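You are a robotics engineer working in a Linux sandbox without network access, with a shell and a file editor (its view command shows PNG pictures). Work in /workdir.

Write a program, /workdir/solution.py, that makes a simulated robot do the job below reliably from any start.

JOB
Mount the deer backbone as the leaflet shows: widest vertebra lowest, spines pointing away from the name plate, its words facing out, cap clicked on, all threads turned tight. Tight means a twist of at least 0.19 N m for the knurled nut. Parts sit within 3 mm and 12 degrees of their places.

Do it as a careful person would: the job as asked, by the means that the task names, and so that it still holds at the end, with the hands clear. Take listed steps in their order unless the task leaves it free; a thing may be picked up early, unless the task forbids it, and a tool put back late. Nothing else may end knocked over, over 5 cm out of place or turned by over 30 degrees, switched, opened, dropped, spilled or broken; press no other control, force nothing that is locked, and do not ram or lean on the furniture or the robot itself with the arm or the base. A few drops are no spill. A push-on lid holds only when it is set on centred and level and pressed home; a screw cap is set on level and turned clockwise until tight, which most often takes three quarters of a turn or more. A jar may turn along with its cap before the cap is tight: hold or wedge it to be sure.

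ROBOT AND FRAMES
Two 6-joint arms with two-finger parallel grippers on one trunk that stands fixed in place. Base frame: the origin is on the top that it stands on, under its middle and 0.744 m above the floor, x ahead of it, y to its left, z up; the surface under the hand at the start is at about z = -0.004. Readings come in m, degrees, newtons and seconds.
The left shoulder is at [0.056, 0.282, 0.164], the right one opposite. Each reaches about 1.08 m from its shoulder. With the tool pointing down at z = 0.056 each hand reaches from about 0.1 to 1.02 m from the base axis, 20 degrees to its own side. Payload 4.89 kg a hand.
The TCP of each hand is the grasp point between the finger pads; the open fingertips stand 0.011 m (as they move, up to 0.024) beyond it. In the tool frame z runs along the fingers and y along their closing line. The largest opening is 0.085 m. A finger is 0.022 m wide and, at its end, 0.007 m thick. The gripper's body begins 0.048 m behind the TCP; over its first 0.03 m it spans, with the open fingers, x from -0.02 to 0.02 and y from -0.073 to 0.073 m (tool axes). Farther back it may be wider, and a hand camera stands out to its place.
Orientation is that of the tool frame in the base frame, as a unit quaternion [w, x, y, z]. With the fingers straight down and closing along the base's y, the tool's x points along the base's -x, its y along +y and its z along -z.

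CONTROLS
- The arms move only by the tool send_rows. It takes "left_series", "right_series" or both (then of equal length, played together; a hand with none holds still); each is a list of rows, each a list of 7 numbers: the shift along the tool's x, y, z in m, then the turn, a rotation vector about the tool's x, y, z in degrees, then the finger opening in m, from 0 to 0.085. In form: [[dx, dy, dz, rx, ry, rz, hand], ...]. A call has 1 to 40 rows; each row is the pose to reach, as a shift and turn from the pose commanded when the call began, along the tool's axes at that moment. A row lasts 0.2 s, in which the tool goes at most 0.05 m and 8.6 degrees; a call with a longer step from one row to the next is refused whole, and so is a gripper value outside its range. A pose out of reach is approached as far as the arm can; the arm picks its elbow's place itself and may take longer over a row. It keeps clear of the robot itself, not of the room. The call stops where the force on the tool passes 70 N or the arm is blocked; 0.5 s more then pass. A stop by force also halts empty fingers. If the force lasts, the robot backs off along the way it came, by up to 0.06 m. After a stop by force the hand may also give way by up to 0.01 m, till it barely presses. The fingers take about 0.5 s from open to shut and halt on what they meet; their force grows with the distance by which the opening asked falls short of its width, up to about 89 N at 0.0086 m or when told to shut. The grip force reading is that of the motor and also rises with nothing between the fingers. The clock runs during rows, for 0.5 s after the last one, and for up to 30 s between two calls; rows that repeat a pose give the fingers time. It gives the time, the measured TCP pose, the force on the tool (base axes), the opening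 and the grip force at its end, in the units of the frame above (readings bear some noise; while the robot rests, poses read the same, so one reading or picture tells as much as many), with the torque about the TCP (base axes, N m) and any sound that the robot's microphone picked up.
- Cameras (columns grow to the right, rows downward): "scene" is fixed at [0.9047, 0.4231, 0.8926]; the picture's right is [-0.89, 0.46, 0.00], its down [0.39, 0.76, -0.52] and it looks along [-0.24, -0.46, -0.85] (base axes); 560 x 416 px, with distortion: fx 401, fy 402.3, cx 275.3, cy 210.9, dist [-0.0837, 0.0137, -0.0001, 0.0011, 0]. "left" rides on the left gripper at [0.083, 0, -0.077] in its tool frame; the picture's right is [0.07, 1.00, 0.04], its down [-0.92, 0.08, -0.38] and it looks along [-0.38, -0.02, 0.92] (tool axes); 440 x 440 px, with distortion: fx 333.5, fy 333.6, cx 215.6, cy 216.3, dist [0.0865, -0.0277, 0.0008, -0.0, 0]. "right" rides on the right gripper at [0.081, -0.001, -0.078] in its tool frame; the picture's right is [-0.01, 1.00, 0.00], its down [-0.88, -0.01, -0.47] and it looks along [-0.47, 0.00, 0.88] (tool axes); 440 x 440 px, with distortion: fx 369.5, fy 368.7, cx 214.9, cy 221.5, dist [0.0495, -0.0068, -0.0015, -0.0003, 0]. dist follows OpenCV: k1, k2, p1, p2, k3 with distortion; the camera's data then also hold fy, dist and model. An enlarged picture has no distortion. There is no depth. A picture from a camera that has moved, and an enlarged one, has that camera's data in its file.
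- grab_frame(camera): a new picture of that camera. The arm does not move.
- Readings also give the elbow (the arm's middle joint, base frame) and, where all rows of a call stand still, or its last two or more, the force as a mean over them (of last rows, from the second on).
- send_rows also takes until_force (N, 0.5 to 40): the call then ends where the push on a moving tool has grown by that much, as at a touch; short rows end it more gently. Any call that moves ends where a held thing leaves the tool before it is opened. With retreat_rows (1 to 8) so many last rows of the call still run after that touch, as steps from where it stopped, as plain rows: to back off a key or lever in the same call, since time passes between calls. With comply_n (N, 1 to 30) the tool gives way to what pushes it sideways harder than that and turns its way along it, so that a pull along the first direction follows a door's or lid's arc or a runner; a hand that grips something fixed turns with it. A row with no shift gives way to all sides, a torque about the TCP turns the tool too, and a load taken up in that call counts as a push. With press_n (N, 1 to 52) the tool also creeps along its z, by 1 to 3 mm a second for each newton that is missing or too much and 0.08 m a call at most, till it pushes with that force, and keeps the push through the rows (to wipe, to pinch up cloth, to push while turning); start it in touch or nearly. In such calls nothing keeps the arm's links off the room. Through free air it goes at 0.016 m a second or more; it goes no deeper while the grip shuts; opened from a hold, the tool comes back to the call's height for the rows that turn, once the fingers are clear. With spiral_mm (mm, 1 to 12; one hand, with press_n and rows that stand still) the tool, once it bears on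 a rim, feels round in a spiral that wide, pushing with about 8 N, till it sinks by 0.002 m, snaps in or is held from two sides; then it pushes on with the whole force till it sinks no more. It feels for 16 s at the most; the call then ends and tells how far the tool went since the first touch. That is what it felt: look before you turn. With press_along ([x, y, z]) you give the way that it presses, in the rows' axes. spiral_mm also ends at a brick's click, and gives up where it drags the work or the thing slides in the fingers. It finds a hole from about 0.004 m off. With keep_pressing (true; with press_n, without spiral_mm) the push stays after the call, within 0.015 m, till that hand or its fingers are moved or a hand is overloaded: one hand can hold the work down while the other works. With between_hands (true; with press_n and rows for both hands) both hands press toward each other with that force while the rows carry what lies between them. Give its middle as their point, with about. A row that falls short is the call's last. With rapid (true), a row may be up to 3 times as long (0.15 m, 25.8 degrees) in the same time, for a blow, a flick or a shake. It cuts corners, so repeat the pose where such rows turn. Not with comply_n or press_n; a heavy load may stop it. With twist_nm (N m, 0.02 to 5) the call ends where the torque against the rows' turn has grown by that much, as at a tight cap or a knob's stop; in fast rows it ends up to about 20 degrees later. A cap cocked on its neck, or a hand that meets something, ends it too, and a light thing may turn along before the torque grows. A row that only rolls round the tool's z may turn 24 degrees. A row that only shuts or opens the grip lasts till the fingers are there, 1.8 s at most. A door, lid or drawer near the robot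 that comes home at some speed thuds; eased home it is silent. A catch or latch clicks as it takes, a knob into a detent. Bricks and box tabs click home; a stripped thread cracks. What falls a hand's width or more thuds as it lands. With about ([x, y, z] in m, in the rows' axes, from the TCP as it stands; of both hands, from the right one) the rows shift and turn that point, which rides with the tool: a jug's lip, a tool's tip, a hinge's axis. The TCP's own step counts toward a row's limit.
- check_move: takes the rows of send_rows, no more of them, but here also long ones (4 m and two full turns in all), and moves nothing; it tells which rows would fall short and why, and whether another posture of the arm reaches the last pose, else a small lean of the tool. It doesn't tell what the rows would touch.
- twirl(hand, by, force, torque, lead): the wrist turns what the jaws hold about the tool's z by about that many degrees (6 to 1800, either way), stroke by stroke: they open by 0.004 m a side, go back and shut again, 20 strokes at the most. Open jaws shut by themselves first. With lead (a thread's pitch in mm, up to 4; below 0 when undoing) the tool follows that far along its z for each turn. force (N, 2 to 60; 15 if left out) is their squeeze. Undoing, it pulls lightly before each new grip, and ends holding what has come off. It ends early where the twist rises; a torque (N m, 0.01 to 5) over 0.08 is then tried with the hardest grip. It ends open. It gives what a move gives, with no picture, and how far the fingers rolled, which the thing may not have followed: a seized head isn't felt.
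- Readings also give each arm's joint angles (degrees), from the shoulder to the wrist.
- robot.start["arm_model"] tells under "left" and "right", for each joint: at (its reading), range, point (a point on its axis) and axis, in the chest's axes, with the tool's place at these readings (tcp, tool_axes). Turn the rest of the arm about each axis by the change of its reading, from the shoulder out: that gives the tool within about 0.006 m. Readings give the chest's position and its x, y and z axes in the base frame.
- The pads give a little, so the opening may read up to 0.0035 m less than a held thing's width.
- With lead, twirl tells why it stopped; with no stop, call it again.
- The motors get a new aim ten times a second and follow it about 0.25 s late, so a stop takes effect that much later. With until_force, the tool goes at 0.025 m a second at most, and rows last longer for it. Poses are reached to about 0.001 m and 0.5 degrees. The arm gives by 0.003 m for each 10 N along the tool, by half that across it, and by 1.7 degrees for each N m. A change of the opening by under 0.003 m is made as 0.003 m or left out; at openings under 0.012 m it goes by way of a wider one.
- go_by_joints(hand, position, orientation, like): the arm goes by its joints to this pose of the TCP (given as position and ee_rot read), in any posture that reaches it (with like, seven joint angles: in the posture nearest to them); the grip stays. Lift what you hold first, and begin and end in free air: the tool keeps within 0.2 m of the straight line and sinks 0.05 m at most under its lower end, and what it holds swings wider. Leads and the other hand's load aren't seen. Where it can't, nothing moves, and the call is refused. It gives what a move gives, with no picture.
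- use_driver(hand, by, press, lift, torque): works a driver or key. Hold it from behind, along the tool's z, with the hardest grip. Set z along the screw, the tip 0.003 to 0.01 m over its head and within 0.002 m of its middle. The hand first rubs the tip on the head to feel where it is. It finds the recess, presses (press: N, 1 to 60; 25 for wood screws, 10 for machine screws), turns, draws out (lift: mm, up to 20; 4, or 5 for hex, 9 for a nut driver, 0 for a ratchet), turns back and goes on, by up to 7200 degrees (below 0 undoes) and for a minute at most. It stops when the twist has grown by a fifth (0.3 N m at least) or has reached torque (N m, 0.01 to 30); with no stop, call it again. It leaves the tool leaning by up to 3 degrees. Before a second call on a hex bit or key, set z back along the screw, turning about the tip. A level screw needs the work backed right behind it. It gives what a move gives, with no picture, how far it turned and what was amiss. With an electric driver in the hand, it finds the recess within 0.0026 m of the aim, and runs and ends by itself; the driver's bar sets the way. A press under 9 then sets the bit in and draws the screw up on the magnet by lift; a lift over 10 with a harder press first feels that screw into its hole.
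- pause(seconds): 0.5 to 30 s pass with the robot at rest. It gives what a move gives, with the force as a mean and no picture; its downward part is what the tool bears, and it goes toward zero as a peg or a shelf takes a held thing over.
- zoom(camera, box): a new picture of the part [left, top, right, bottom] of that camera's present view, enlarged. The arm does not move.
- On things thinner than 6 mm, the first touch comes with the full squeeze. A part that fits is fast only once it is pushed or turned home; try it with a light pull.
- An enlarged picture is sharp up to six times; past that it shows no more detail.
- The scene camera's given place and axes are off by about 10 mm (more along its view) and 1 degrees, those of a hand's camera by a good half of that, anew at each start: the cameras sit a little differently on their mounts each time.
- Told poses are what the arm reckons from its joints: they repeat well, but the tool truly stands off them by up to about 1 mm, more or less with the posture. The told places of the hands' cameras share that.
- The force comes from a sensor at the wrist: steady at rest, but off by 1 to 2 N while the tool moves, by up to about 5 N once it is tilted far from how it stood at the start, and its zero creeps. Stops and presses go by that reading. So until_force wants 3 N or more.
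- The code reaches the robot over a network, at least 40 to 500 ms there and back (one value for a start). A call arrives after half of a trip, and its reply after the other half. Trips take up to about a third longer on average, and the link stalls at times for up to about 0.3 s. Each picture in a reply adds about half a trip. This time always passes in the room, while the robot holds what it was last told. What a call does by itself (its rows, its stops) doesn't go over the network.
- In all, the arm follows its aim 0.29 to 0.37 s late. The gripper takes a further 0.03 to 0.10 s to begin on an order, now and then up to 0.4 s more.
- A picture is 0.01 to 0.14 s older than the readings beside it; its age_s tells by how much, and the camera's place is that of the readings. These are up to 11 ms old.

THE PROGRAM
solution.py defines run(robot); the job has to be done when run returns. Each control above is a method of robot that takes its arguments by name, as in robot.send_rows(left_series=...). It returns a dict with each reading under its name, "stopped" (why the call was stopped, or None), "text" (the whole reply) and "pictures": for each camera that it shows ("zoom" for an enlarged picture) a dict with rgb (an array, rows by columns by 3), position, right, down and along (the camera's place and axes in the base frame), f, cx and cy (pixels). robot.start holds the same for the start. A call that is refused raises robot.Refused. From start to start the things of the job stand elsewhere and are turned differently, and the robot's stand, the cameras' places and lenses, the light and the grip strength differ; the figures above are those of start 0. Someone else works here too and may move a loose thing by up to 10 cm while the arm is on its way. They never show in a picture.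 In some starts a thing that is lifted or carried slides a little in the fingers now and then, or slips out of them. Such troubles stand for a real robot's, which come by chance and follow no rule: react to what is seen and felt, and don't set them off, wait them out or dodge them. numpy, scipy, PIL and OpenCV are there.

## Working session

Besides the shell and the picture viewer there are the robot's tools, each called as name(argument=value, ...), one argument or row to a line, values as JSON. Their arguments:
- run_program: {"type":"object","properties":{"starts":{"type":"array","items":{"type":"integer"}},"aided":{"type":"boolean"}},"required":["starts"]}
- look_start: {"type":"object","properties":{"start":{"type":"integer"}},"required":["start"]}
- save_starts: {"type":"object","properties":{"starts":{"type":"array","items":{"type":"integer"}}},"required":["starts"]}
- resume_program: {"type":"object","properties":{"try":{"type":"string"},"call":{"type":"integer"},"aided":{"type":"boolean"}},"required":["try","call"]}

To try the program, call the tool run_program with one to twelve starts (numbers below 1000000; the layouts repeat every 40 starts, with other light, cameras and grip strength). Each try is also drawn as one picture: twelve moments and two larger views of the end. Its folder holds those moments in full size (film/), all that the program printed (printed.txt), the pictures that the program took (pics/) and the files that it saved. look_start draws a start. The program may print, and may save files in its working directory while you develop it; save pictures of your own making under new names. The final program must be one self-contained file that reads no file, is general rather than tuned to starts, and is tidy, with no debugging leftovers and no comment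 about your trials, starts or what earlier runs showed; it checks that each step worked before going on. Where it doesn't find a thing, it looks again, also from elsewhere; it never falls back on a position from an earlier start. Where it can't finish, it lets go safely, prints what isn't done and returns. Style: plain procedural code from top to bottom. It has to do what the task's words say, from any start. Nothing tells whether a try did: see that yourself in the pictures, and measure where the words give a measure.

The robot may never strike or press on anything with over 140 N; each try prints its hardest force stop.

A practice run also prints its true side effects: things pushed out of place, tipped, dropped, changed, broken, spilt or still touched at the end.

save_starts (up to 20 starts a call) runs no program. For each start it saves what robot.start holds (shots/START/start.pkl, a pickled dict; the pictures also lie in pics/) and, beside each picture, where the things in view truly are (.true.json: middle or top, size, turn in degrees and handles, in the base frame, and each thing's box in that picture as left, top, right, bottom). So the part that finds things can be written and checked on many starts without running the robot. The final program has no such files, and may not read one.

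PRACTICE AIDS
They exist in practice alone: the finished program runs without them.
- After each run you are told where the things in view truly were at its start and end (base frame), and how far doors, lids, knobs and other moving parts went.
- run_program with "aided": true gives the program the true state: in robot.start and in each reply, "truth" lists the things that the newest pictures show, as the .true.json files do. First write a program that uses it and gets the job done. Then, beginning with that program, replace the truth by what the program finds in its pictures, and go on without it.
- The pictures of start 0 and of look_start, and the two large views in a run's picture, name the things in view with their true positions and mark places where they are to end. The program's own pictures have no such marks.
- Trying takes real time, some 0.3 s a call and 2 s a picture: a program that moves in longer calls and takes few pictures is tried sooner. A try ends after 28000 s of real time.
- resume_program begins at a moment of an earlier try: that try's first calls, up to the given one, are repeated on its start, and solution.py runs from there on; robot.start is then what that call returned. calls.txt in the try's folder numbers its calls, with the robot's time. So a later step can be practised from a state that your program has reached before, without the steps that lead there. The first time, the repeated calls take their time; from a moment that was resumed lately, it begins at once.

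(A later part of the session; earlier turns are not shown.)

```bash
cd /workdir && cat src/a_base.py src/b_things.py src/c_arm.py
```

```text
import functools
import itertools

import cv2
import numpy as np
from numpy.lib.stride_tricks import sliding_window_view
from scipy import ndimage
from scipy.spatial import ConvexHull
from scipy.spatial.distance import cdist
from scipy.spatial.transform import Rotation

HANDS = ('left', 'right')
OTHER = {'left': 'right', 'right': 'left'}
SIDE = {'left': 1.0, 'right': -1.0}
EX, EY, EZ = np.eye(3)
MM = 0.001

# What the program has learnt so far: the robot's readings and calibration, and the things by name.
state = {}
things = {}


class Trouble(Exception):
    """A step did not work out."""


# ---------------------------------------------------------------- geometry

def frame(rotation=np.eye(3), position=(0, 0, 0)):
    pose = np.eye(4)
    pose[:3, :3], pose[:3, 3] = rotation, position
    return pose


def shift(x=0.0, y=0.0, z=0.0):
    return frame(position=(x, y, z))


def turn(axis, degrees):
    return frame(cv2.Rodrigues(np.asarray(axis, float) * np.radians(degrees))[0])


def inverse(pose):
    return frame(pose[:3, :3].T, -pose[:3, :3].T @ pose[:3, 3])


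def carry(pose, points):
    return np.asarray(points) @ pose[:3, :3].T + pose[:3, 3]


def unit(vector):
    return vector / np.maximum(np.linalg.norm(vector, axis=-1, keepdims=True), 1e-12)


def cross(a, b):
    return np.array([a[1] * b[2] - a[2] * b[1], a[2] * b[0] - a[0] * b[2], a[0] * b[1] - a[1] * b[0]])


def wrap(degrees):
    return (degrees + 180) % 360 - 180


def heading(vector):
    return np.degrees(np.arctan2(vector[1], vector[0]))


def lean(axis):
    """Degrees between a direction and straight up."""
    return np.degrees(np.arccos(np.clip(axis[2], -1, 1)))


def turn_vector(pose):
    return Rotation.from_matrix(pose[:3, :3]).as_rotvec(degrees=True)


def apart(a, b):
    """Distance in m and angle in degrees between two poses."""
    return np.linalg.norm(a[:3, 3] - b[:3, 3]), np.linalg.norm(turn_vector(inverse(a) @ b))


def upright(position, yaw=0.0):
    return shift(*position) @ turn(EZ, yaw)


def hand_down(position, azimuth, tilt=0.0):
    """Fingers down, camera on the side of the azimuth. A positive tilt swings the camera up over the fingers."""
    return upright(position, azimuth) @ turn(EX, 180) @ turn(EY, tilt)


def line(a, b, step):
    a, b = np.array(a, float), np.array(b, float)
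    return np.linspace(a, b, max(2, int(np.ceil(np.linalg.norm(b - a) / step)) + 1))


def balls(points, radius):
    """A cloud: points, each with a radius."""
    return np.c_[points, np.full(len(points), radius)]


def cloud_distance(a, b):
    return (cdist(a[:, :3], b[:, :3]) - a[:, 3:] - b[:, 3]).min()


# ---------------------------------------------------------------- the things' shapes
# A shape is made of convex solids and of marks: loops on or just under a face, such as the rim of a bore.
# Sizes are nominal, in mm; the kit's true scale is measured on the stand. A part's frame lies at the lower end of
# its bore, z along the bore. Assembled, all frames share the stand's axes: spines along +y, slot and words toward -y.

BOARD_THICKNESS = 9 * MM
COLLAR_TOP, ROD_TOP = 30.5 * MM, 251.2 * MM
SLOT_Y, SLOT_TOP, SLOT_FLOOR = -42.3 * MM, 29.2 * MM, 21.5 * MM
NUT_THREAD = 6 * MM  # the last of the nut's way, which it has to be turned
CAP_LOOSE = 7 * MM  # how far the cap goes on before it has to be pressed
TIGHT = 0.28  # N m; 0.19 is asked for


def ring(radius, z, count=32):
    angles = np.arange(count) * 2 * np.pi / count
    return np.c_[radius * np.cos(angles), radius * np.sin(angles), np.full(count, z)]


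def rectangle(width, depth, z, y=0):
    return np.array([[i * width / 2, y + j * depth / 2, z] for i, j in ((-1, -1), (1, -1), (1, 1), (-1, 1))])


def block(width, depth, bottom, top, y=0):
    return np.vstack([rectangle(width, depth, bottom, y), rectangle(width, depth, top, y)])


def lathe(*profile):
    return np.vstack([ring(radius, z) for radius, z in profile])


def ball(centre, radii):
    return np.vstack([ring(np.cos(rise), np.sin(rise), 10) for rise in np.radians([-72, -36, 0, 36, 72])]) * radii + centre


def post(x, y, z, radius, half_height):
    """An upright spindle. The hull of two of them is a blade."""
    return np.vstack([ring(radius * girth, z + half_height * rise, 6)
                      for girth, rise in ((0.4, -1), (1, -0.6), (1, 0.6), (0.4, 1))]) + [x, y, 0]


def stand_shape():
    slate, collar, shoulder, top = 20.16, 30.50, 221.31, 251.19
    slot_y, slot_top, rod, tip, lip = -42.30, 29.24, 5.90, 2.51, 2.08
    solids = [block(147, 107.87, 0, slate), block(70.71, 13.61, slate, slot_top, slot_y),
              lathe((19.7, slate), (19.7, 24.69), (13.27, collar)),
              np.vstack([block(rod, rod, collar, shoulder), rectangle(3, 3, 223.11)]),
              lathe((tip, 220), (tip, top - 1), (tip - 0.5, top - 0.3), (1.2, top))]
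    width, depth = 59.80, 3.41
    marks = [(rectangle(width + lip, depth + lip, slot_top, slot_y), EZ, 0), (rectangle(width, depth, slot_top - 1.01, slot_y), EZ, 1.5)]
    return solids, marks


def disc_shape():
    radius, height, bore, rim = 12.31, 5.90, 4.55, 5.59
    marks = [(ring(rim, height), EZ, 0), (ring(bore, height - 1), EZ, 1), (ring(rim, 0), -EZ, 0), (ring(bore, 1), -EZ, 1)]
    return [lathe((radius, 0), (radius, height))], marks


def nut_shape():
    radius, face, boss, height, bore, rim = 13.79, 12.88, 3.71, 13.63, 2.77, 3.05
    wheel = lathe((face, boss), (radius, boss + 1), (radius, height - 1), (face, height))
    marks = [(ring(rim, height), EZ, 0), (ring(bore, height - 0.5), EZ, 1), (ring(rim, 0), -EZ, 0)]
    return [wheel, lathe((8.5, 0), (8.5, boss))], marks


def cap_shape():
    solid = lathe((6.63, 0), (7.30, 5), (7.31, 9), (6.73, 13), (4.01, 17), (0.5, 18.73))
    return [solid], [(ring(3.78, 0), -EZ, 0), (ring(2.74, 1), -EZ, 1)]


def plate_shape():
    label = rectangle(55.17, 20.75, -1.5, 19.43)[:, [0, 2, 1]]
    return [block(58.43, 2.96, 0, 31.4)], [(label, -EY, 0)]


def holder_shape():
    return [block(70.7, 13.6, 0, 9)], []


def bone_shape(rank):
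    height, reach, length = 29.42 - 0.98 * rank, 60.91 - 7.36 * rank, 39.07 + 0.97 * rank
    radius, face, waist, level = 13.51, 12.82, 9.21, height / 2
    body = [lathe((face, 0), (radius, 1.5), (radius, 3), (waist, 8)), lathe((waist, 2), (waist, height - 2)),
            lathe((waist, height - 8), (radius, height - 3), (radius, height - 1.5), (face, height))]
    elbow = post(0.57 * reach + 4.31, -0.43, level - 0.22, 1.77, 4.81)
    corner, fork = post(8.54, 17.43, level + 0.11, 2.87, 7.55), post(0, 25.20, level + 0.92, 2.47, 6.85)
    half = [np.vstack([post(10, 4.86, level - 0.22, 3.12, 1.43), elbow]),
            np.vstack([elbow, post(reach, -7.81, level + 2.60, 1.45, 5.97)]),
            np.vstack([post(9.53, 8, level + 0.56, 1.87, 7.63), corner]), np.vstack([corner, fork]),
            ball([12.25, 21.05, level + 7.48], [3.94, 3.44, 3.54]), ball([6.53, 24.50, level - 7.31], [2.90, 2.51, 4.12])]
    spine = np.vstack([post(0, 25, level + 0.45, 2.07, 7.25), post(0, length, level + 0.80, 2.22, 7.58)])
    marks = [(rectangle(side, side, z), normal, depth) for side, depth in ((9.84, 0), (6.17, 1.5))
             for z, normal in ((height - depth, EZ), (depth, -EZ))]
    return body + half + [solid * [-1, 1, 1] for solid in half] + [spine], marks


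def leaflet_shape():
    return [np.vstack([rectangle(420.00, 1, 1), rectangle(420.00, 1, 263.00, 150.00)])], []


def board_shape():
    return [block(823.5, 303.7, -0.1, 0)], []


def pedestal_shape():
    return [lathe((7, -8), (7, 0))], []


# For each kind: its shape, how closely that follows the real thing, and the spacing of its obstacle points.
KINDS = {'stand': (stand_shape, 0.6 * MM, 8 * MM), 'bone': (bone_shape, 0.7 * MM, 5 * MM),
         'disc': (disc_shape, 0.4 * MM, 5 * MM), 'nut': (nut_shape, 0.5 * MM, 5 * MM),
         'cap': (cap_shape, 0.4 * MM, 4 * MM), 'plate': (plate_shape, 0.5 * MM, 6 * MM),
         'holder': (holder_shape, 0.6 * MM, 7 * MM), 'pedestal': (pedestal_shape, 0.6 * MM, 7 * MM),
         'leaflet': (leaflet_shape, 5 * MM, 20 * MM), 'board': (board_shape, 3 * MM, 50 * MM)}


def surface_points(triangles, spacing):
    points = [triangles.reshape(-1, 3)]
    for a, b, c in triangles[np.ptp(triangles, axis=1).max(1) > spacing]:
        points += [line(a, point, spacing / 2) for point in line(b, c, spacing / 2)]
    points = np.vstack(points)
    return points[np.unique(np.floor(points / spacing), axis=0, return_index=True)[1]]


@functools.cache
def shape(kind, *rank):
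    """A shape's corners, the planes of its faces, its edges with their two faces each, and its marks."""
    builder, grain, spacing = KINDS[kind]
    solids, marks = builder(*rank)
    planes, firsts, edges, sides, triangles = [], [], [], [], []
    for solid in solids:
        hull = ConvexHull(solid * MM)
        firsts.append(len(planes))
        for face, (corners, neighbours) in enumerate(zip(hull.simplices, hull.neighbors)):
            for corner, neighbour in enumerate(neighbours):
                if face < neighbour and hull.equations[face, :3] @ hull.equations[neighbour, :3] < 0.99999:
                    edges.append(hull.points[np.delete(corners, corner)])
                    sides.append((len(planes) + face, len(planes) + neighbour))
        planes.extend(hull.equations)
        triangles.extend(hull.points[hull.simplices])
    planes, sides, corners = np.array(planes), np.array(sides), np.vstack(solids) * MM
    low, high = corners.min(0), corners.max(0)
    bend = (planes[sides[:, 0], :3] * planes[sides[:, 1], :3]).sum(1)
    return {'corners': corners, 'planes': planes, 'firsts': firsts, 'edges': np.array(edges), 'sides': sides,
            'creases': (bend < 0.8) & (kind != 'bone'), 'size': high - low, 'middle': (low + high) / 2, 'grain': grain,
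            'marks': [(np.stack([loop, np.roll(loop, 1, 0)], 1) * MM, normal, depth * MM) for loop, normal, depth in marks],
            'cloud': surface_points(np.array(triangles), spacing)}


def shape_of(thing):
    return shape('bone', thing['rank']) if thing['kind'] == 'bone' else shape(thing['kind'])


def scale_of(thing):
    return 1.0 if thing['kind'] == 'leaflet' else state['scale']


def size(thing):
    return shape_of(thing)['size'] * scale_of(thing)


def middle(thing):
    """The middle of a thing's bounding box, in its own frame."""
    return shape_of(thing)['middle'] * scale_of(thing)


def centre(thing, pose=None):
    return carry(thing['pose'] if pose is None else pose, middle(thing))


def cloud_of(thing, pose):
    return balls(carry(pose, shape_of(thing)['cloud'] * scale_of(thing)), 0.0)


def placed(*but):
    """The things whose places are known, but for the board and those named."""
    return [thing for name, thing in things.items() if thing['pose'] is not None and name not in ('board', *but)]


def beyond_board(points):
    """How far outside the board's outline the points lie; below zero within it."""
    board = things['board']
    return (np.abs(carry(inverse(board['pose']), points)[..., :2]) - size(board)[:2] / 2).max(-1)


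def ground(points, margin=0.0):
    """The height of the board or, beside it, of the table under the points."""
    return state['board_z'] - BOARD_THICKNESS * (beyond_board(points) > margin)


# ---------------------------------------------------------------- the arms' shape

UPPER_ARM, FOREARM, WRIST_LINK, WRIST_OFFSET, TOOL_LENGTH = 0.425, 0.392, 0.1, 0.134, 0.242
LINK_RADII = np.array([0.062, 0.056, 0.056, 0.046, 0.046, 0.046, 0.043])
ROLL_LIMIT = 171.0
WIDE_OPEN = 0.085
GIVE = 0.5 * MM  # per newton
WAITING_PLACES = list(itertools.product((0, 25, -20, 50, -45, 75), (0.5, 0.22)))  # swing and height


def fingertip(gap):
    """How far the fingertips stand beyond the TCP at this opening."""
    return np.sqrt(0.057 ** 2 - (gap / 2 - 0.006) ** 2) - 0.033


def wrist_axes(hand, position, pointing):
    """The arm's outward direction, its pitch axis and the direction of its last link."""
    reach = position - TOOL_LENGTH * pointing - state['shoulder'][hand]
    swing = np.arctan2(reach[1], reach[0]) + SIDE[hand] * np.arcsin(min(1, WRIST_OFFSET / np.hypot(*reach[:2])))
    outward = np.array([np.cos(swing), np.sin(swing), 0])
    pitch = np.array([-outward[1], outward[0], 0])
    return outward, pitch, unit(cross(pointing, pitch))


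def wrist_roll(hand, pose):
    link = wrist_axes(hand, pose[:3, 3], pose[:3, 2])[2]
    return np.degrees(np.arctan2(link @ pose[:3, 1], -link @ pose[:3, 0]))


def rolled_pose(hand, position, pointing, roll):
    link = wrist_axes(hand, position, pointing)[2]
    return frame(np.column_stack([-link, cross(link, pointing), pointing]), position) @ turn(EZ, roll)


def arm_links(hand, pose, strict=True):
    """The ends of the arm's links at this tool pose; None where the posture is out of reach or awkward."""
    position, pointing = pose[:3, 3], pose[:3, 2]
    outward, pitch, link = wrist_axes(hand, position, pointing)
    base, inward = state['shoulder'][hand], -SIDE[hand] * pitch
    wrist = position - TOOL_LENGTH * pointing
    knuckle = wrist - WRIST_LINK * link
    out, up = (knuckle - base) @ outward, knuckle[2] - base[2]
    span = np.hypot(out, up)
    rise = np.arctan2(up, out) + np.arccos(min(1, (UPPER_ARM ** 2 + span ** 2 - FOREARM ** 2) / (2 * UPPER_ARM * span)))
    elbow = base + UPPER_ARM * (np.cos(rise) * outward + np.sin(rise) * EZ)
    forearm_end = knuckle - WRIST_OFFSET * inward
    fore = forearm_end - elbow
    bend = wrap(heading((link @ outward, link[2])) - heading((fore @ outward, fore[2])))
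    if strict and (not 0.17 < span < 0.8 or abs(pointing @ pitch) > 0.93 or not -125 < bend < 165
                   or (wrist - base) @ outward < 0.2 or abs(wrist_roll(hand, pose)) > ROLL_LIMIT):
        return None
    return np.array([[base, base + 0.14 * inward], [base + 0.138 * inward, elbow + 0.138 * inward],
                     [elbow, elbow + 0.14 * inward], [elbow, forearm_end], [forearm_end, knuckle],
                     [knuckle - 0.02 * link, wrist], [wrist - 0.02 * pointing, position - 0.125 * pointing]])


def hand_boxes(gap):
    """The gripper as boxes in the tool frame: low corner and high corner."""
    tip, half = fingertip(gap), gap / 2
    finger = np.array([[[-0.011, half, tip - 0.02], [0.011, half + 0.0075, tip]],
                       [[-0.011, half, tip - 0.04], [0.011, half + 0.015, tip - 0.018]],
                       [[-0.02, half, tip - 0.07], [0.02, half + 0.034, tip - 0.035]],
                       [[-0.02, half, -0.085], [0.02, max(0.066, half + 0.032), tip - 0.055]]])
    mirrored = finger.copy()
    mirrored[:, :, 1] = -finger[:, ::-1, 1]
    body = [[[-0.02, -0.04, -0.09], [0.02, 0.04, -0.048]], [[-0.062, -0.03, -0.135], [0.04, 0.03, -0.078]],
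            [[0.04, -0.02, -0.125], [0.112, 0.02, -0.066]]]
    return np.concatenate([finger, mirrored, body])


def box_corners(boxes):
    return np.array([[box[i, 0], box[j, 1], box[k, 2]] for box in boxes for i in (0, 1) for j in (0, 1) for k in (0, 1)])


def box_distance(points, boxes):
    outside = np.maximum(np.maximum(boxes[:, None, 0] - points, points - boxes[:, None, 1]), 0)
    return np.sqrt((outside ** 2).sum(-1))


def link_distance(points, links):
    start, along = links[:, None, 0], links[:, None, 1] - links[:, None, 0]
    share = np.clip(((points - start) * along).sum(-1) / (along ** 2).sum(-1), 0, 1)
    return np.sqrt(((points - start - share[..., None] * along) ** 2).sum(-1))


def arm_cloud(hand, pose):
    links = [balls(line(a, b, 0.02), radius) for (a, b), radius in zip(arm_links(hand, pose, strict=False), LINK_RADII)]
    return np.vstack(links + [balls(carry(pose, box_corners(hand_boxes(WIDE_OPEN))), 0.012)])


def obstacles(*but):
    """A cloud of the things, but for those named, and of the robot's mast and the feet of its arms."""
    fixed = [balls(line([0, 0, 0], [0, 0, 0.06], 0.03), 0.056), balls(line([-0.005, 0, 0.1], [-0.165, 0, 0.8], 0.02), 0.025)]
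    for shoulder in state['shoulder'].values():
        foot = shoulder * [1, 1, 0]
        fixed += [balls(line(foot, shoulder, 0.03), 0.075), balls(foot + rectangle(0.13, 0.13, 0), 0.022)]
    return np.vstack(fixed + [cloud_of(thing, thing['pose']) for thing in placed(*but)])


def clearance(hand, pose, gap, cloud, load=None):
    """Free room round the fingers at this pose. The bulkier parts of the robot count as nearer than they are.

    The upper arm counts only where it all but touches a thing, since the leaflet may stand right before a shoulder.
    """
    links = arm_links(hand, pose)
    if links is None:
        return -1.0
    points, radii = cloud[:, :3], cloud[:, 3]
    high = points[:, 2] + radii > min(0.08, links[2:, :, 2].min() - 0.09)
    rooms = link_distance(points[high], links) - LINK_RADII[:, None] - radii[high] - 0.008
    graze = rooms[:2, (radii[high] == 0) | (points[high, 2] > 0.3)].min(initial=1)
    boxes = hand_boxes(gap)
    margins = np.array([0, 0, 0.002, 0.004] * 2 + [0.004] * 3)
    corners = carry(pose, box_corners(boxes[margins > 0]))
    room = min(rooms[2:].min(initial=1), graze if graze < 0 else 1,
               (link_distance(corners, links[:4]) - LINK_RADII[:4, None]).min() - 0.01,
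               corners[:, 2].min() - state['board_z'] - 0.005,
               (links[3:, :, 2] - LINK_RADII[3:, None]).min() - state['board_z'] - 0.02)
    if load is not None:
        boxes, margins = np.concatenate([boxes, [load]]), np.r_[margins, 0]
    local = carry(inverse(pose), points)
    near = (np.abs(local - [0.025, 0, -0.04]) - radii[:, None]).max(1) < 0.13
    return min(room, (box_distance(local[near], boxes) - margins[:, None] - radii[near]).min(initial=1))


# ---------------------------------------------------------------- moving

def call(name, **arguments):
    try:
        reply = getattr(state['robot'], name)(**arguments)
    except state['robot'].Refused as refusal:
        raise Trouble(f'the robot refused a call: {refusal}')
    state['read'].update({key: value for key, value in reply.items() if key.startswith(HANDS)})
    state['heard'] += str(reply.get('heard') or '')
    return reply


def tool(hand):
    w, x, y, z = state['read'][hand + '_ee_rot']
    return frame(Rotation.from_quat([x, y, z, w]).as_matrix(), state['read'][hand + '_position'])


def opening(hand):
    return state['read'][hand + '_finger_gap']


def force(hand):
    return np.array(state['read'][hand + '_wrist_force'])


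def between(hand, a, b, step=0.045, angle=7.5):
    """Poses from a to b: straight in position, and with the wrist never rolled past its limit."""
    rolls = wrist_roll(hand, a), wrist_roll(hand, b)
    count = int(np.ceil(max(apart(a, b)[0] / step, apart(a, b)[1] / angle, 1)))
    for _ in range(6):
        poses = [rolled_pose(hand, a[:3, 3] * (1 - s) + b[:3, 3] * s, unit(a[:3, 2] * (1 - s) + b[:3, 2] * s),
                             rolls[0] * (1 - s) + rolls[1] * s) for s in np.arange(count + 1) / count]
        cosine = min((np.sum(p[:3, :3] * q[:3, :3]) - 1) / 2 for p, q in zip(poses, poses[1:]))
        sharpest = np.degrees(np.arccos(np.clip(cosine, -1, 1)))
        if sharpest < angle + 0.8:
            return poses[1:]
        count = min(int(np.ceil(count * sharpest / angle)), 120)
    return None


def play(hand, poses, **options):
    """Send the tool through these poses, one row each. Ends at the first stop."""
    while True:
        back = inverse(state['aim'][hand])
        rows = []
        for pose in poses[:40]:
            rotation = turn_vector(back @ pose)
            if rows and np.linalg.norm(rotation) > 165:
                break
            rows.append([*map(float, (back @ pose)[:3, 3]), *map(float, rotation), float(state['gap'][hand])])
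        reply = call('send_rows', **{hand + '_series': rows}, **options)
        goal, poses = poses[len(rows) - 1], poses[len(rows):]
        miss, (distance, angle) = inverse(goal) @ tool(hand), apart(goal, tool(hand))
        state['aim'][hand] = tool(hand)
        if reply['stopped']:
            return reply
        if distance > 0.008 + GIVE * np.linalg.norm(force(hand)) or angle > 5:
            raise Trouble('the arm fell short of its goal')
        state['aim'][hand] = goal @ shift(*miss[:3, 3] / 2) @ turn(turn_vector(miss), 0.5)
        if not poses:
            return reply


def slide(hand, goal, step=0.045, **options):
    """Move straight to the goal, without a search for a free way."""
    poses = between(hand, state['aim'][hand], goal, step)
    if poses is None:
        raise Trouble('the wrist cannot follow a straight move')
    return play(hand, poses, **options)


def pinpoint(hand, goal, tolerance=0.8 * MM):
    """Move straight to the goal and make up for what the arm falls short of it."""
    slide(hand, goal, 0.008)
    for _ in range(5):
        miss = goal[:3, 3] - tool(hand)[:3, 3]
        if not tolerance < np.linalg.norm(miss[:2]) < 4 * MM:
            break
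        slide(hand, shift(*0.7 * miss[:2]) @ state['aim'][hand])


def exits(hand, pose, height):
    """Ways out of a pose, each a list of stations. One of them rises to the given height."""
    roll, foot = wrist_roll(hand, pose), state['shoulder'][hand][:2]

    def raised(z, reach=0.78, pointing=pose[:3, 2], start=pose):
        outward = start[:2, 3] - foot
        place = foot + unit(outward) * min(reach, np.linalg.norm(outward))
        return rolled_pose(hand, np.r_[place, max(z, start[2, 3])], pointing, roll)

    top, back = state['board_z'] + 0.33, pose @ shift(z=-0.08)
    drawn_in = raised(top + 0.08, 0.4, -EZ)
    return [[], [raised(height, 1)], [raised(top)], [raised(top + 0.08, 0.72)], [raised(top, pointing=-EZ)], [drawn_in],
            [raised(top), drawn_in], [back, raised(top, start=back)], [back, raised(top, pointing=-EZ, start=back)]]


def swept(hand, a, b):
    """Stations from a to b that lead the wrist round the shoulder instead of across it."""
    ends = [(carry(pose, -TOOL_LENGTH * EZ) - state['shoulder'][hand]) * [1, 1, 0] for pose in (a, b)]
    swing = heading(ends[1]) - heading(ends[0])
    if abs(swing) < 35:
        return [a, b]
    pointing = unit(a[:3, 2] + b[:3, 2])
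    wrist = carry(turn(EZ, swing / 2), unit(ends[0])) * np.linalg.norm(ends, axis=1).mean() + state['shoulder'][hand]
    position = np.r_[(wrist + TOOL_LENGTH * pointing)[:2], (a[2, 3] + b[2, 3]) / 2]
    midway = rolled_pose(hand, position, pointing, (wrist_roll(hand, a) + wrist_roll(hand, b)) / 2)
    return swept(hand, a, midway) + swept(hand, midway, b)[1:]


def free_ways(hand, goal, cloud):
    """Ways to the goal that keep clear of the cloud, the shortest first. Each is a list of poses."""
    start, load = state['aim'][hand], state['load'][hand]
    gap = max(state['gap'][hand], min(WIDE_OPEN, opening(hand)))
    ends = [clearance(hand, pose, gap, cloud, load) for pose in (start, goal)]

    def free(stations):
        for a, b in itertools.pairwise(stations):
            for pose in between(hand, a, b, 0.02, 8) or [None]:
                if pose is None or clearance(hand, pose, gap, cloud, load) < min(0.02, *(
                        room - 0.002 + (0.1 if room > -1 else 10) * np.linalg.norm(pose[:2, 3] - end[:2, 3])
                        for room, end in zip(ends, (start, goal)))):
                    return False
        return True

    outs, ins = ([[end] + way for way in exits(hand, end, height) if free([end] + way)]
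                 for end, height in ((start, goal[2, 3]), (goal, start[2, 3])))
    for out, way_in in sorted(itertools.product(outs, ins), key=lambda pair: sum(
            effort(hand, b, a) + 0.1 for a, b in itertools.pairwise(pair[0] + pair[1][::-1]))):
        crossing = swept(hand, out[-1], way_in[-1])
        if free(crossing):
            legs = [between(hand, a, b) for a, b in itertools.pairwise(out + crossing[1:-1] + way_in[::-1])]
            if all(legs):
                yield [pose for leg in legs for pose in leg]


def effort(hand, goal, start=None):
    """About how many rows it takes to get to the goal."""
    start = state['aim'][hand] if start is None else start
    distance, angle = apart(start, goal)
    return max(distance / 0.045, angle / 7.5, abs(wrist_roll(hand, goal) - wrist_roll(hand, start)) / 7.5)


def follow(hand, way):
    reply = play(hand, way + way[-1:])
    if reply['stopped']:
        raise Trouble(reply['stopped'])


def waiting_pose(hand, swing, height, roll=0.0):
    """The arm drawn in, swung out to its own side by so many degrees, with the hand this high over the shoulder."""
    offset = carry(turn(EZ, SIDE[hand] * swing), [0.3, -SIDE[hand] * WRIST_OFFSET, height])
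    return rolled_pose(hand, state['shoulder'][hand] + offset, -EZ, roll)


def waiting_places(hand, poses, cloud, least=0.03, roll=0.0):
    """Where this arm can wait, clear of the cloud, while the other takes these poses: the room left, and the pose."""
    coming = np.vstack([arm_cloud(OTHER[hand], pose) for pose in poses])
    for swing, height in WAITING_PLACES:
        place = waiting_pose(hand, swing, height, roll)
        room = cloud_distance(arm_cloud(hand, place), coming)
        if room > least and (own_room := clearance(hand, place, WIDE_OPEN, cloud)) > -4 * MM:
            yield min(room, 0.09 if own_room > 0 else least), place


def make_way(hand, poses, cloud):
    """Take this arm to a waiting place that leaves the other room for these poses. Tells whether there was one."""
    roll = np.clip(wrist_roll(hand, tool(hand)), -100, 100)
    places = list(waiting_places(hand, poses, cloud, roll=roll)) or list(waiting_places(hand, poses, cloud))
    for _, place in sorted(places, key=lambda entry: 0.001 * effort(hand, entry[1]) - entry[0]):
        if effort(hand, place) < 0.5:
            return True
        for way in free_ways(hand, place, np.vstack([obstacles(), arm_cloud(OTHER[hand], tool(OTHER[hand]))])):
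            follow(hand, way)
            return True
    return False


def go(hand, goal, onward, cloud, may_withdraw=True):
    """Move to the goal, with the other arm clear of the way, the onward poses and the cloud. Tells whether it could."""
    other = OTHER[hand]
    _, place = max(waiting_places(other, [goal, *onward], cloud), key=lambda entry: entry[0], default=(0, None))
    if place is None:
        return False
    for way in itertools.islice(free_ways(hand, goal, obstacles()), 4):
        if make_way(other, [tool(hand), *way[::-2], *onward], cloud):
            follow(hand, way)
            return True
    return may_withdraw and make_way(hand, [tool(other), place], obstacles()) and go(hand, goal, onward, cloud, False)


def travel(hand, goals, room=0.001):
    """Go to the first of the goals that is free and can be reached. Tells whether there was one."""
    cloud = obstacles()
    free = (goal for goal in goals if clearance(hand, goal, state['gap'][hand], cloud, state['load'][hand]) > room)
    return any(go(hand, goal, [shift(z=-0.06) @ goal], cloud) for goal in itertools.islice(free, 5))


def travel_to(hand, goal):
    if not travel(hand, [goal]):
        raise Trouble('there is no free way for the arm')


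def set_gap(hand, gap):
    state['gap'][hand] = float(np.clip(gap, 0, WIDE_OPEN))
    return play(hand, [state['aim'][hand]])


def roll_by(hand, degrees, **options):
    """Roll the tool about its own axis."""
    count, before = max(1, int(np.ceil(abs(degrees) / 24))), wrist_roll(hand, tool(hand))
    rows = [[0, 0, 0, 0, 0, float(degrees * min(k + 1, count) / count), state['gap'][hand]] for k in range(count + 2)]
    reply = call('send_rows', **{hand + '_series': rows}, **options)
    state['aim'][hand] = state['aim'][hand] @ turn(EZ, wrist_roll(hand, tool(hand)) - before if reply['stopped'] else degrees)
    return reply
```

```bash
cd /workdir && cat src/d_look.py src/e_fit.py src/f_find.py
```

```text
# ---------------------------------------------------------------- taking pictures

def told_camera(picture):
    axes = np.column_stack([picture['right'], picture['down'], picture['along']])
    return frame(Rotation.from_matrix(axes).as_matrix(), picture['position'])


def camera(view):
    return view['told'] @ state['correction'][view['hand']]


def camera_now(hand):
    return tool(hand) @ state['mount'][hand] @ state['correction'][hand]


def project(view, points, pose=None):
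    local = carry(inverse(camera(view) if pose is None else pose), points)
    return view['centre'] + view['f'] * local[..., :2] / np.maximum(local[..., 2:], 1e-3)


def take(hand, point=None, radius=None):
    """An undistorted picture of a ball round the point, or of all that the hand's camera sees."""
    lens = state['lens'][hand]
    rows, columns = lens['rgb'].shape[:2]
    box = [0, 0, columns, rows]
    if point is not None:
        local = carry(inverse(camera_now(hand)), point)
        ray = local[:2] / local[2]
        pixel = np.array([lens['cx'], lens['cy']]) + lens['f'] * ray * (1 + lens['dist'][0] * ray @ ray)
        half = np.clip(lens['f'] * radius / local[2], rows / 12, rows / 2)
        pixel = np.clip(pixel, half, [columns - half, rows - half])
        box = [int(round(value)) for value in (*(pixel - half), *(pixel + half))]
    picture = call('zoom', camera=hand, box=box)['pictures']['zoom']
    return develop({'hand': hand, 'rgb': np.asarray(picture['rgb'], np.uint8), 'f': picture['f'],
                    'told': told_camera(picture), 'centre': np.array([picture['cx'], picture['cy']]),
                    'tool': tool(hand), 'gap': opening(hand)})


def develop(view):
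    """Add the picture's tones, with its colours stressed, and the mask of what the gripper leaves open."""
    rgb = view['rgb'].astype(np.float32)
    view['tones'] = 255 * (rgb / 255) ** 0.75 @ np.float32([[0.4, 1.0, 0.4], [0.5, -1.0, 0.4], [0.3, 0, -0.8]])
    mask = np.ones(rgb.shape[:2], np.uint8)
    for box in hand_boxes(min(view['gap'], WIDE_OPEN))[[0, 1, 2, 4, 5, 6]]:
        corners = project(view, carry(view['tool'], box_corners([box])))
        cv2.fillConvexPoly(mask, cv2.convexHull(np.clip(corners, -9999, 9999).astype(np.int32)), 0)
    view['open'], view['cache'] = mask > 0, {}
    return view


def viewpoint(hand, point, distance, slant, azimuth, tilt):
    """The tool pose that puts the camera at this distance from the point, this many degrees off straight above it."""
    attitude = hand_down((0, 0, 0), azimuth, tilt)
    eye = point + carry(turn(EZ, azimuth) @ turn(EY, slant), distance * EZ)
    return shift(*(eye - (attitude @ state['mount'][hand] @ state['correction'][hand])[:3, 3])) @ attitude


def look(hand, point, radius, distance, slants=(0, 15, 30), azimuths=range(0, 360, 20)):
    """Bring the camera over the point and take a picture; None if the arm cannot get there."""
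    for slant, tilt in itertools.product(slants, (22, 12)):
        poses = [viewpoint(hand, point, distance, slant, azimuth, tilt - slant) for azimuth in azimuths]
        poses.sort(key=lambda pose: effort(hand, pose) + abs(wrist_roll(hand, pose)) / 90)
        if travel(hand, poses, 0.012):
            return take(hand, point if radius else None, radius)
    return None


# ---------------------------------------------------------------- fitting shapes to pictures

CAMERA_DOUBT = np.r_[np.full(3, 7 * MM), np.full(3, np.radians(0.8))]
VIEW_DOUBT = {True: 0.3 * MM, False: 6 * MM}  # how far views may disagree, by whether their camera is calibrated


def hidden_by(thing, points, eye):
    """Which points the thing's solids hide from the eye, all in the thing's frame."""
    form, scale = shape_of(thing), scale_of(thing)
    normals, offsets = form['planes'][:, :3].astype(np.float32), form['planes'][:, 3] * scale + 0.1 * MM
    here = points.astype(np.float32) @ normals.T + offsets.astype(np.float32)
    change = (normals @ eye + offsets).astype(np.float32) - here
    crossing = -here / np.where(change == 0, 1e-9, change)
    enters = np.maximum.reduceat(np.where(change < 0, crossing, 0), form['firsts'], axis=1)
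    leaves = np.minimum.reduceat(np.where(change >= 0, crossing, 1), form['firsts'], axis=1)
    return (np.maximum(enters, 0) < leaves).any(1)


def outline(thing, pose, view, count=260, others=()):
    """Points on the edges that the thing would show in this view, with their pixels and the edges' normals there."""
    form, scale = shape_of(thing), scale_of(thing)
    eye = carry(inverse(pose), camera(view)[:3, 3])
    facing = (form['planes'] @ np.r_[eye / scale, 1] > 0)[form['sides']]
    edges = [form['edges'][(facing[:, 0] != facing[:, 1]) | (facing[:, 0] & form['creases'])]]
    lifts = [np.zeros((len(edges[0]), 3))]
    for loop, normal, depth in form['marks']:
        if unit(eye - loop[0, 0] * scale) @ normal > (0.6 if depth else 0.2):
            edges.append(loop)
            lifts.append(np.tile(normal * depth, (len(loop), 1)))
    first_mark, edges, lifts = len(edges[0]), np.concatenate(edges) * scale, np.concatenate(lifts)
    along = edges[:, 1] - edges[:, 0]
    ends = np.r_[0, np.cumsum(np.linalg.norm(unit(edges[:, 1] - eye) - unit(edges[:, 0] - eye), axis=1))]
    rows, columns = view['open'].shape
    step = min(ends[-1] / count, 4 * rows / count / view['f'])
    share, index = np.modf(np.interp(np.arange(step / 2, ends[-1], step), ends, np.arange(len(ends))))
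    index = index.astype(int)
    local = edges[index, 0] + share[:, None] * along[index]
    points = carry(pose, local)
    pixels = project(view, points)
    shown = ((pixels > 2) & (pixels < [columns - 3, rows - 3])).all(1)
    shown[shown] = view['open'][tuple(pixels[shown, ::-1].astype(int).T)]
    in_view = shown.mean()
    shown[shown] = ~hidden_by(thing, (local + lifts[index])[shown], eye)
    unhidden = max(1, shown.sum())
    for other, place in others:
        back = inverse(place)
        shown[shown] = ~hidden_by(other, carry(back, points[shown]), carry(back @ pose, eye))
    tangents = unit(project(view, carry(pose, local + 1e-4 * unit(along[index]))[shown]) - pixels[shown])
    return {'points': points[shown], 'pixels': pixels[shown], 'normals': tangents[:, ::-1] * [1, -1],
            'marks': index[shown] >= first_mark, 'in_view': in_view * shown.sum() / unhidden}


def pixels_per_metre(view, point):
    return view['f'] / max(carry(inverse(camera(view)), point)[2], 0.03)


def gradients(image, blur):
    image = cv2.GaussianBlur(image.astype(np.float32), (0, 0), blur)
    return cv2.Sobel(image, -1, 1, 0, scale=1 / 8), cv2.Sobel(image, -1, 0, 1, scale=1 / 8)


def edge_maps(view, shrink):
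    """For each of twelve directions, how clearly the shrunk picture shows an edge across it."""
    cache = view['cache']
    if shrink not in cache:
        dx, dy = gradients(cv2.resize(view['tones'], None, fx=1 / shrink, fy=1 / shrink, interpolation=cv2.INTER_AREA), 0.7)
        xx, xy, yy = (dx * dx).sum(2), (dx * dy).sum(2), (dy * dy).sum(2)
        floor = 1.2 * np.sqrt(np.percentile(xx + yy, 35))
        across = [np.sqrt(np.maximum(xx * np.cos(a) ** 2 + xy * np.sin(2 * a) + yy * np.sin(a) ** 2, 0))
                  for a in np.arange(12, dtype=np.float32) * np.float32(np.pi / 12)]
        clear = [np.maximum(across[k] - 1.5 * across[k - 6] - floor, 0) for k in range(12)]
        cache[shrink] = np.array([cv2.GaussianBlur(edge / (edge + 4 + floor), (0, 0), 0.7) for edge in clear])
    return cache[shrink]


def best_shift(view, edge, reach, grain):
    """The shift in pixels, by up to reach metres, that lays these edges best on the picture, and how well."""
    if len(edge['points']) < 12:
        return np.zeros(2), 0.0
    density = pixels_per_metre(view, edge['points'].mean(0))
    shrink = int(np.clip(round(grain * density), 1, 8))
    span = int(np.clip(reach * density / shrink, 2, 90))
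    cache = view['cache']
    if (shrink, span) not in cache:
        padded = np.pad(edge_maps(view, shrink), ((0, 0), (span, span + 1), (span, span + 1)), constant_values=0.05)
        cache[shrink, span] = sliding_window_view(padded, (2 * span + 1, 2 * span + 1), (1, 2))
    columns, rows = ((edge['pixels'] + 0.5) / shrink).astype(int).T
    directions = np.round(np.arctan2(edge['normals'][:, 1], edge['normals'][:, 0]) * 12 / np.pi).astype(int) % 12
    scores = cache[shrink, span][directions, rows, columns].mean(0)
    row, column = np.unravel_index(scores.argmax(), scores.shape)
    return shrink * (np.array([column, row]) - span), scores.max()


def edge_offsets(view, pixels, normals, spread):
    """How far along each normal the picture shows the likeliest edge, and how clear that edge is (0 to 1)."""
    cache = view['cache']
    if 'slopes' not in cache:
        cache['slopes'] = gradients(view['tones'], 1.1)
        cache['noise'] = np.percentile(np.linalg.norm(cache['slopes'][0], axis=2), 40)
    steps = np.arange(-int(2.5 * spread) - 2, int(2.5 * spread) + 3)
    tangents = normals[:, ::-1] * [1, -1]
    spots = pixels[:, None] + steps[:, None] * normals[:, None]
    dx, dy = (sum(cv2.remap(slope, (spots + side * tangents[:, None]).astype(np.float32), None, cv2.INTER_LINEAR)
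                  for side in (-2, 0, 2)) / 3 for slope in cache['slopes'])
    across, along = (np.linalg.norm(dx * way[:, None, :1] + dy * way[:, None, 1:], axis=2) for way in (normals, tangents))
    strength = np.maximum(across - 1.5 * along - 1.3 * cache['noise'], 0)[:, 1:-1]
    before, here, after = across[:, :-2], across[:, 1:-1], across[:, 2:]
    clear = np.where((here > before) & (here >= after), strength / (strength + 0.5 + cache['noise']), 0)
    places = steps[1:-1] + np.clip(0.5 * (before - after) / np.minimum(before - 2 * here + after, -1e-6), -0.5, 0.5)
    best = np.arange(len(pixels)), (clear * np.exp(-0.5 * (places / spread) ** 2)).argmax(1)
    return places[best], clear[best]


def backing(edge, weights):
    """How well an outline is seen, from 0 to 1. The worst of its sides, directions and marks counts for half."""
    offsets = edge['pixels'] - edge['pixels'].mean(0)
    main = np.linalg.eigh(edge['normals'].T @ edge['normals'])[1]
    groups = [*(offsets @ main > 0).T, np.abs(edge['normals'] @ main[:, 0]) > 0.7, edge['marks']]
    return (weights.mean() + min(weights[side].mean() for group in groups for side in (group, ~group) if side.sum() > 4)) / 2


def fit(thing, guess, views, doubt, reach=0.0, others=(), calibrate=(), scale_doubt=0.0):
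    """Lay the thing's shape on the views. Gives its pose and, for each view, the share of its edges that are seen.

    doubt is how far the guess may be off: along x, y and z in m, then about x, y and z in degrees. With reach, each
    view is first searched that far round the guess. The cameras named in calibrate and the kit's scale are corrected too.
    """
    grain = shape_of(thing)['grain']
    doubts = np.r_[doubt[:3], np.radians(doubt[3:]), scale_doubt,
                   np.concatenate([CAMERA_DOUBT * (hand in calibrate) for hand in HANDS]),
                   np.repeat([VIEW_DOUBT[view['hand'] in [*state['stand_z'], *calibrate]] for view in views], 2) * (len(views) > 1)]
    pose, moved = guess.copy(), np.zeros(len(doubts))
    for spread in ([None] if reach else []) + [2.2 * grain, 1.6 * grain, 1.1 * grain, 0.8 * grain, 0.6 * grain, 0.5 * grain, 0.5 * grain]:
        pivot = carry(pose, middle(thing))
        matrices, misses, support = [np.eye(len(doubts))], [-moved], []
        for number, view in enumerate(views):
            edge = outline(thing, pose, view, others=others)
            if len(edge['points']) < 12:
                support.append(0.0)
                continue
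            lens, normals = camera(view), edge['normals']
            first = next(k for k, earlier in enumerate(views) if np.allclose(earlier['told'], view['told'], atol=3e-4))
            own = slice(19 + 2 * first, 21 + 2 * first)
            local = carry(inverse(lens), edge['points'])
            density = view['f'] / local[:, 2]
            if spread is None:
                offsets, weights = normals @ best_shift(view, edge, reach, grain)[0], np.ones(len(normals))
            else:
                pixels = edge['pixels'] + density[:, None] * (moved * doubts)[own]
                width = np.clip(spread * np.median(density), 1.2, 16)
                offsets, clear = edge_offsets(view, pixels, normals, width)
                weights = clear * np.exp(-0.5 * (offsets / width) ** 2)
                support.append(backing(edge, weights))
            pull = np.c_[normals, -(normals * local[:, :2]).sum(1) / local[:, 2]]
            world = pull @ lens[:3, :3].T
            matrix = np.zeros((len(normals), len(doubts)))
            matrix[:, :7] = np.c_[world, np.cross(edge['points'] - pivot, world),
                                  (world * (edge['points'] - pose[:3, 3])).sum(1)]
            column = 7 + 6 * HANDS.index(view['hand'])
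            matrix[:, column:column + 6] = -np.c_[pull, np.cross(local, pull)]
            matrix[:, own] = normals
            trust = np.sqrt(weights) / np.maximum(grain, 1.5 / density)
            matrices.append(matrix * doubts * trust[:, None])
            misses.append(offsets / density * trust)
        matrix, miss = np.vstack(matrices), np.concatenate(misses)
        change = np.linalg.solve(matrix.T @ matrix, matrix.T @ miss)
        moved += change
        change *= doubts
        pose = shift(*(pivot + change[:3])) @ turn(change[3:6], np.degrees(1)) @ shift(*-pivot) @ pose
        state['scale'] *= 1 + change[6]
        for hand, part in zip(HANDS, (change[7:13], change[13:19])):
            state['correction'][hand] = state['correction'][hand] @ shift(*part[:3]) @ turn(part[3:], np.degrees(1))
    return pose, np.array(support)


# ---------------------------------------------------------------- finding things in pictures

def on_level(view, pixels, z):
    """Where the rays through these pixels meet the level z."""
    lens = camera(view)
    rays = np.insert((pixels - view['centre']) / view['f'], 2, 1, -1) @ lens[:3, :3].T
    return lens[:3, 3] + rays * (z - lens[2, 3]) / np.minimum(rays[..., 2:], -0.05)


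def matches(thing, guesses, view, reach, grain):
    """Each guess moved along the table to where its edges match the view best, with its score; the best first."""
    found = []
    for guess in guesses:
        edge = outline(thing, guess, view, count=130)
        pixels, score = best_shift(view, edge, reach, grain)
        point = centre(thing, guess)
        move = on_level(view, project(view, point) + pixels, point[2]) - point
        found.append((score * np.sqrt(edge['in_view']), shift(*move) @ guess))
    return sorted(found, key=lambda entry: -entry[0])


def patch(view, mask):
    """The view reduced to the outline of the mask's largest patch."""
    mask = cv2.morphologyEx((mask & view['open']).astype(np.uint8), cv2.MORPH_CLOSE, np.ones((3, 3)))
    mask = cv2.morphologyEx(ndimage.binary_fill_holes(mask).astype(np.uint8), cv2.MORPH_OPEN, np.ones((7, 7)))
    labels, _ = ndimage.label(mask)
    mask = labels == 1 + np.bincount(labels.ravel(), minlength=2)[1:].argmax()
    return dict(view, tones=np.dstack([np.float32(60) * mask] * 3), mask=mask, cache={})


def green_patch(view):
    red, green, blue = cv2.GaussianBlur(view['rgb'].astype(np.float32), (0, 0), 0.8).transpose(2, 0, 1)
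    return patch(view, (green > red) & (green > 0.54 * (red + blue)) & (green < 170))


def white_patch(view):
    pale = view['rgb'].min(2)
    return patch(view, pale > 0.7 * np.percentile(pale, 98))


def find_board(views):
    """The board's pose, from the green in the views; None if it isn't there."""
    views = [green_patch(view) for view in views]
    points = np.vstack([on_level(view, np.argwhere(view['mask'])[::5, ::-1], state['board_z']) for view in views])
    if len(points) < 500:
        return None
    (x, y), (width, depth), yaw = cv2.minAreaRect(points[:, :2].astype(np.float32))
    pose = upright([x, y, state['board_z']], yaw if width > depth else yaw + 90)
    for reach, scale_doubt in ((0.08, 0), (0.02, 0.02), (0, 0.01)):
        pose, support = fit(things['board'], pose, views, (0.05, 0.05, 0, 0, 0, 3), reach, scale_doubt=scale_doubt)
    state['scale'] = np.clip(state['scale'], 0.94, 1.06)
    return pose if support.max() > 0.4 else None


def find_leaflet(views, near=None):
    """The leaflet's pose, from the white in the views; None if it isn't there. It faces the board from the robot's side."""
    leaflet, board, views = things['leaflet'], things['board']['pose'], [white_patch(view) for view in views]
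    if near is None:
        near = board @ turn(EZ, 180 * (board[0, 1] > 0)) @ shift(y=size(things['board'])[1] / 2 + 0.06)
    near = upright([*near[:2, 3], state['board_z'] - BOARD_THICKNESS], heading(near[:3, 0]))
    guesses = [near @ shift(x, y) @ turn(EZ, yaw)
               for x in np.arange(-0.2, 0.21, 0.04) for y in (-0.04, 0, 0.04) for yaw in range(-16, 17, 4)]
    found = [fit(leaflet, pose, views, (0.03, 0.03, 0, 0, 0, 5), 0.03)
             for view in views for _, pose in matches(leaflet, guesses, view, 0.03, 7 * MM)[:3]]
    pose, support = max(found, key=lambda entry: entry[1].sum())
    return pose if support.max() > 0.5 else None


def spots(view):
    """Pixels at which the view shows something small on or near the board, the most striking first."""
    blur = 6 * MM * pixels_per_metre(view, on_level(view, view['centre'], state['board_z']))
    dx, dy = gradients(view['tones'], 1.0)
    damping = np.sqrt((dx * dx + dy * dy).sum(2) + 25)
    xx, xy, yy = (cv2.GaussianBlur((a * b).sum(2) / damping, (0, 0), blur) for a, b in ((dx, dx), (dx, dy), (dy, dy)))
    corners = (xx + yy) / 2 - np.hypot((xx - yy) / 2, xy)
    peaks = (corners == ndimage.maximum_filter(corners, int(5 * blur))) & (corners > 2.5 * np.median(corners))
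    peaks &= ndimage.minimum_filter(view['open'], int(4 * blur), mode='constant')
    pixels = np.argwhere(peaks)[np.argsort(-corners[peaks]), ::-1]
    return pixels[beyond_board(on_level(view, pixels, state['board_z'])) < 0.13]


# The ways in which each kind may rest: turned about its x and then about its y by so many degrees.
RESTS = {'stand': [(0, 0)], 'holder': [(0, 0)], 'disc': [(0, 0), (20, 0)], 'cap': [(90, 0), (70, 0), (110, 0), (0, 0)],
         'nut': [(0, 0), (18, 0), (36, 0), (54, 0), (72, 0), (90, 0)], 'plate': [(0, 0), (90, 0), (-90, 0)],
         'bone': [(0, 0), (90, 0), (-90, 40), (-90, -40)]}
ROUND = ('disc', 'nut', 'cap')
SEEN = 0.5
RECOGNISED = {'stand': 0.35, 'bone': 0.45, 'disc': 0.6, 'nut': 0.5, 'cap': 0.5, 'plate': 0.5, 'holder': 0.62}


def resting_poses(thing, view, pixel):
    """Every way in which the thing may rest where the view shows this pixel."""
    kind, poses = thing['kind'], []
    step = {'stand': 4, 'holder': 6, 'plate': 6, 'bone': 10, 'cap': 15}.get(kind, 30)
    for about_x, about_y in RESTS[kind]:
        rest = turn(EY, about_y) @ turn(EX, about_x) @ shift(*-middle(thing))
        rise = -cloud_of(thing, rest)[:, 2].min()
        point = on_level(view, pixel, state['board_z'] + min(rise, 0.03))
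        point[2] = ground(point) + rise + 0.005 * (kind == 'disc')
        poses += [upright(point, yaw) @ rest for yaw in range(0, 360 if about_x or kind not in ROUND else 1, step)]
    return poses


def neighbours(thing, point):
    """The things that may hide this one at this point, with their poses."""
    return [(other, other['pose']) for other in placed('leaflet')
            if other is not thing and np.linalg.norm((centre(other) - point)[:2]) < 0.06 + max(size(other)[:2]) / 2]


def legibility(view, pose):
    """How well the plate's face at this pose shows its two lines of words, from -1 to 1."""
    if unit(camera(view)[:3, 3] - pose[:3, 3]) @ pose[:3, 1] > -0.2:
        return -1.0
    x, z = np.meshgrid(np.arange(-24, 24, 0.25), np.arange(11.5, 27, 0.25))
    pixels = project(view, carry(pose, np.dstack([x, np.full_like(x, -1.5), z]) * MM * state['scale']))
    face = cv2.remap(view['rgb'], pixels.astype(np.float32), None, cv2.INTER_LINEAR, borderMode=cv2.BORDER_REPLICATE)
    words = (np.abs(x) < 11.4) & (z > 21) | (np.abs(x) < 18) & (np.abs(z - 14.4) < 2.2)
    bands = [(ndimage.gaussian_filter(image, (3, 8)) - ndimage.gaussian_filter(image, 14)).ravel()
             for image in (-np.log(face.sum(2) + 20.0), 1.0 * words)]
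    return unit(bands[0]) @ unit(bands[1])


def is_black(view, point):
    column, row = np.clip(project(view, point), 6, np.subtract(view['open'].shape[::-1], 7)).astype(int)
    colour = np.percentile(view['rgb'][row - 6:row + 7, column - 6:column + 7], 30, axis=(0, 1))
    return colour.max() < 130 and np.ptp(colour) < 0.4 * colour.max() + 4


def settle(thing, guess, views, reach=0.0):
    """Fit a thing that rests on the table. It is taken to be level unless a lean fits clearly better."""
    kind, others = thing['kind'], neighbours(thing, centre(thing, guess))
    if kind == 'plate' and lean(guess[:3, 2]) < 45:
        others.append((things['holder'], guess))
    if kind == 'stand':
        others += riders(guess)
    rise, tip = (0.001, 0) if kind in ('stand', 'holder') else (0.002, 2) if kind == 'plate' else (0.005, 9)
    pose, support = fit(thing, guess, views, (0.01, 0.01, rise, tip, tip, 8), reach, others)
    if tip and lean(pose[:3, 2]) < 14:
        level = upright(centre(thing, pose), heading(pose[:3, 0])) @ shift(*-middle(thing))
        level, level_support = fit(thing, level, views, (0.003, 0.003, rise, 0, 0, 8), 0.0, others)
        if lean(pose[:3, 2]) < 3 or level_support.mean() > support.mean() - 0.03:
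            pose, support = level, level_support
    return pose, support


def is_askew(pose):
    return 5 < lean(pose[:3, 2]) % 90 < 85


def best_fit(thing, guesses, view, reach, tries):
    """Fit the thing from the likeliest of the guesses: how well it is seen, and its pose."""
    found, ranked = [], [guess for _, guess in matches(thing, guesses, view, reach, 2.2 * shape_of(thing)['grain'])]
    level = [number for number, guess in enumerate(ranked) if not is_askew(guess)]
    for number in {*range(tries), *level[:1]}:
        pose, support = settle(thing, ranked[number], [view], 0.003)
        support -= 0.03 * is_askew(pose)
        if thing['kind'] == 'plate':
            support = (support + 2 * legibility(view, pose)) / 3
        if thing['kind'] == 'cap' and not is_black(view, centre(thing, pose)):
            support /= 2
        in_view = outline(thing, pose, view, others=neighbours(thing, centre(thing, pose)))['in_view']
        found.append((support[0] * min(1, 1.5 * in_view), pose))
    return max(found, key=lambda entry: entry[0])


def recognise(kinds, view, pixel, reach):
    """What the view may show near this pixel, the likeliest first: how well it is seen, its kind and rank, its pose."""
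    found = []
    for kind in kinds:
        model = {'kind': kind, 'rank': 3}
        score, pose = best_fit(model, resting_poses(model, view, pixel), view, reach, 8 if kind == 'plate' else 3)
        found.append((score, model, pose))
        if kind == 'bone' and score > 0.2:
            top = pose @ shift(z=size(model)[2])
            leans = [np.eye(4)] + [turn(axis, 9) for axis in ring(1, 0, 8)]
            for rank in range(6):
                bone = {'kind': kind, 'rank': rank}
                score, pose = best_fit(bone, [top @ tipped @ shift(z=-size(bone)[2]) for tipped in leans], view, 0.004, 2)
                found.append((score, bone, pose))
    found = [entry for entry in found if entry[0] > RECOGNISED[entry[1]['kind']]]
    return sorted(found, key=lambda entry: -entry[0] + 0.15 * (entry[1]['kind'] in ROUND))
```

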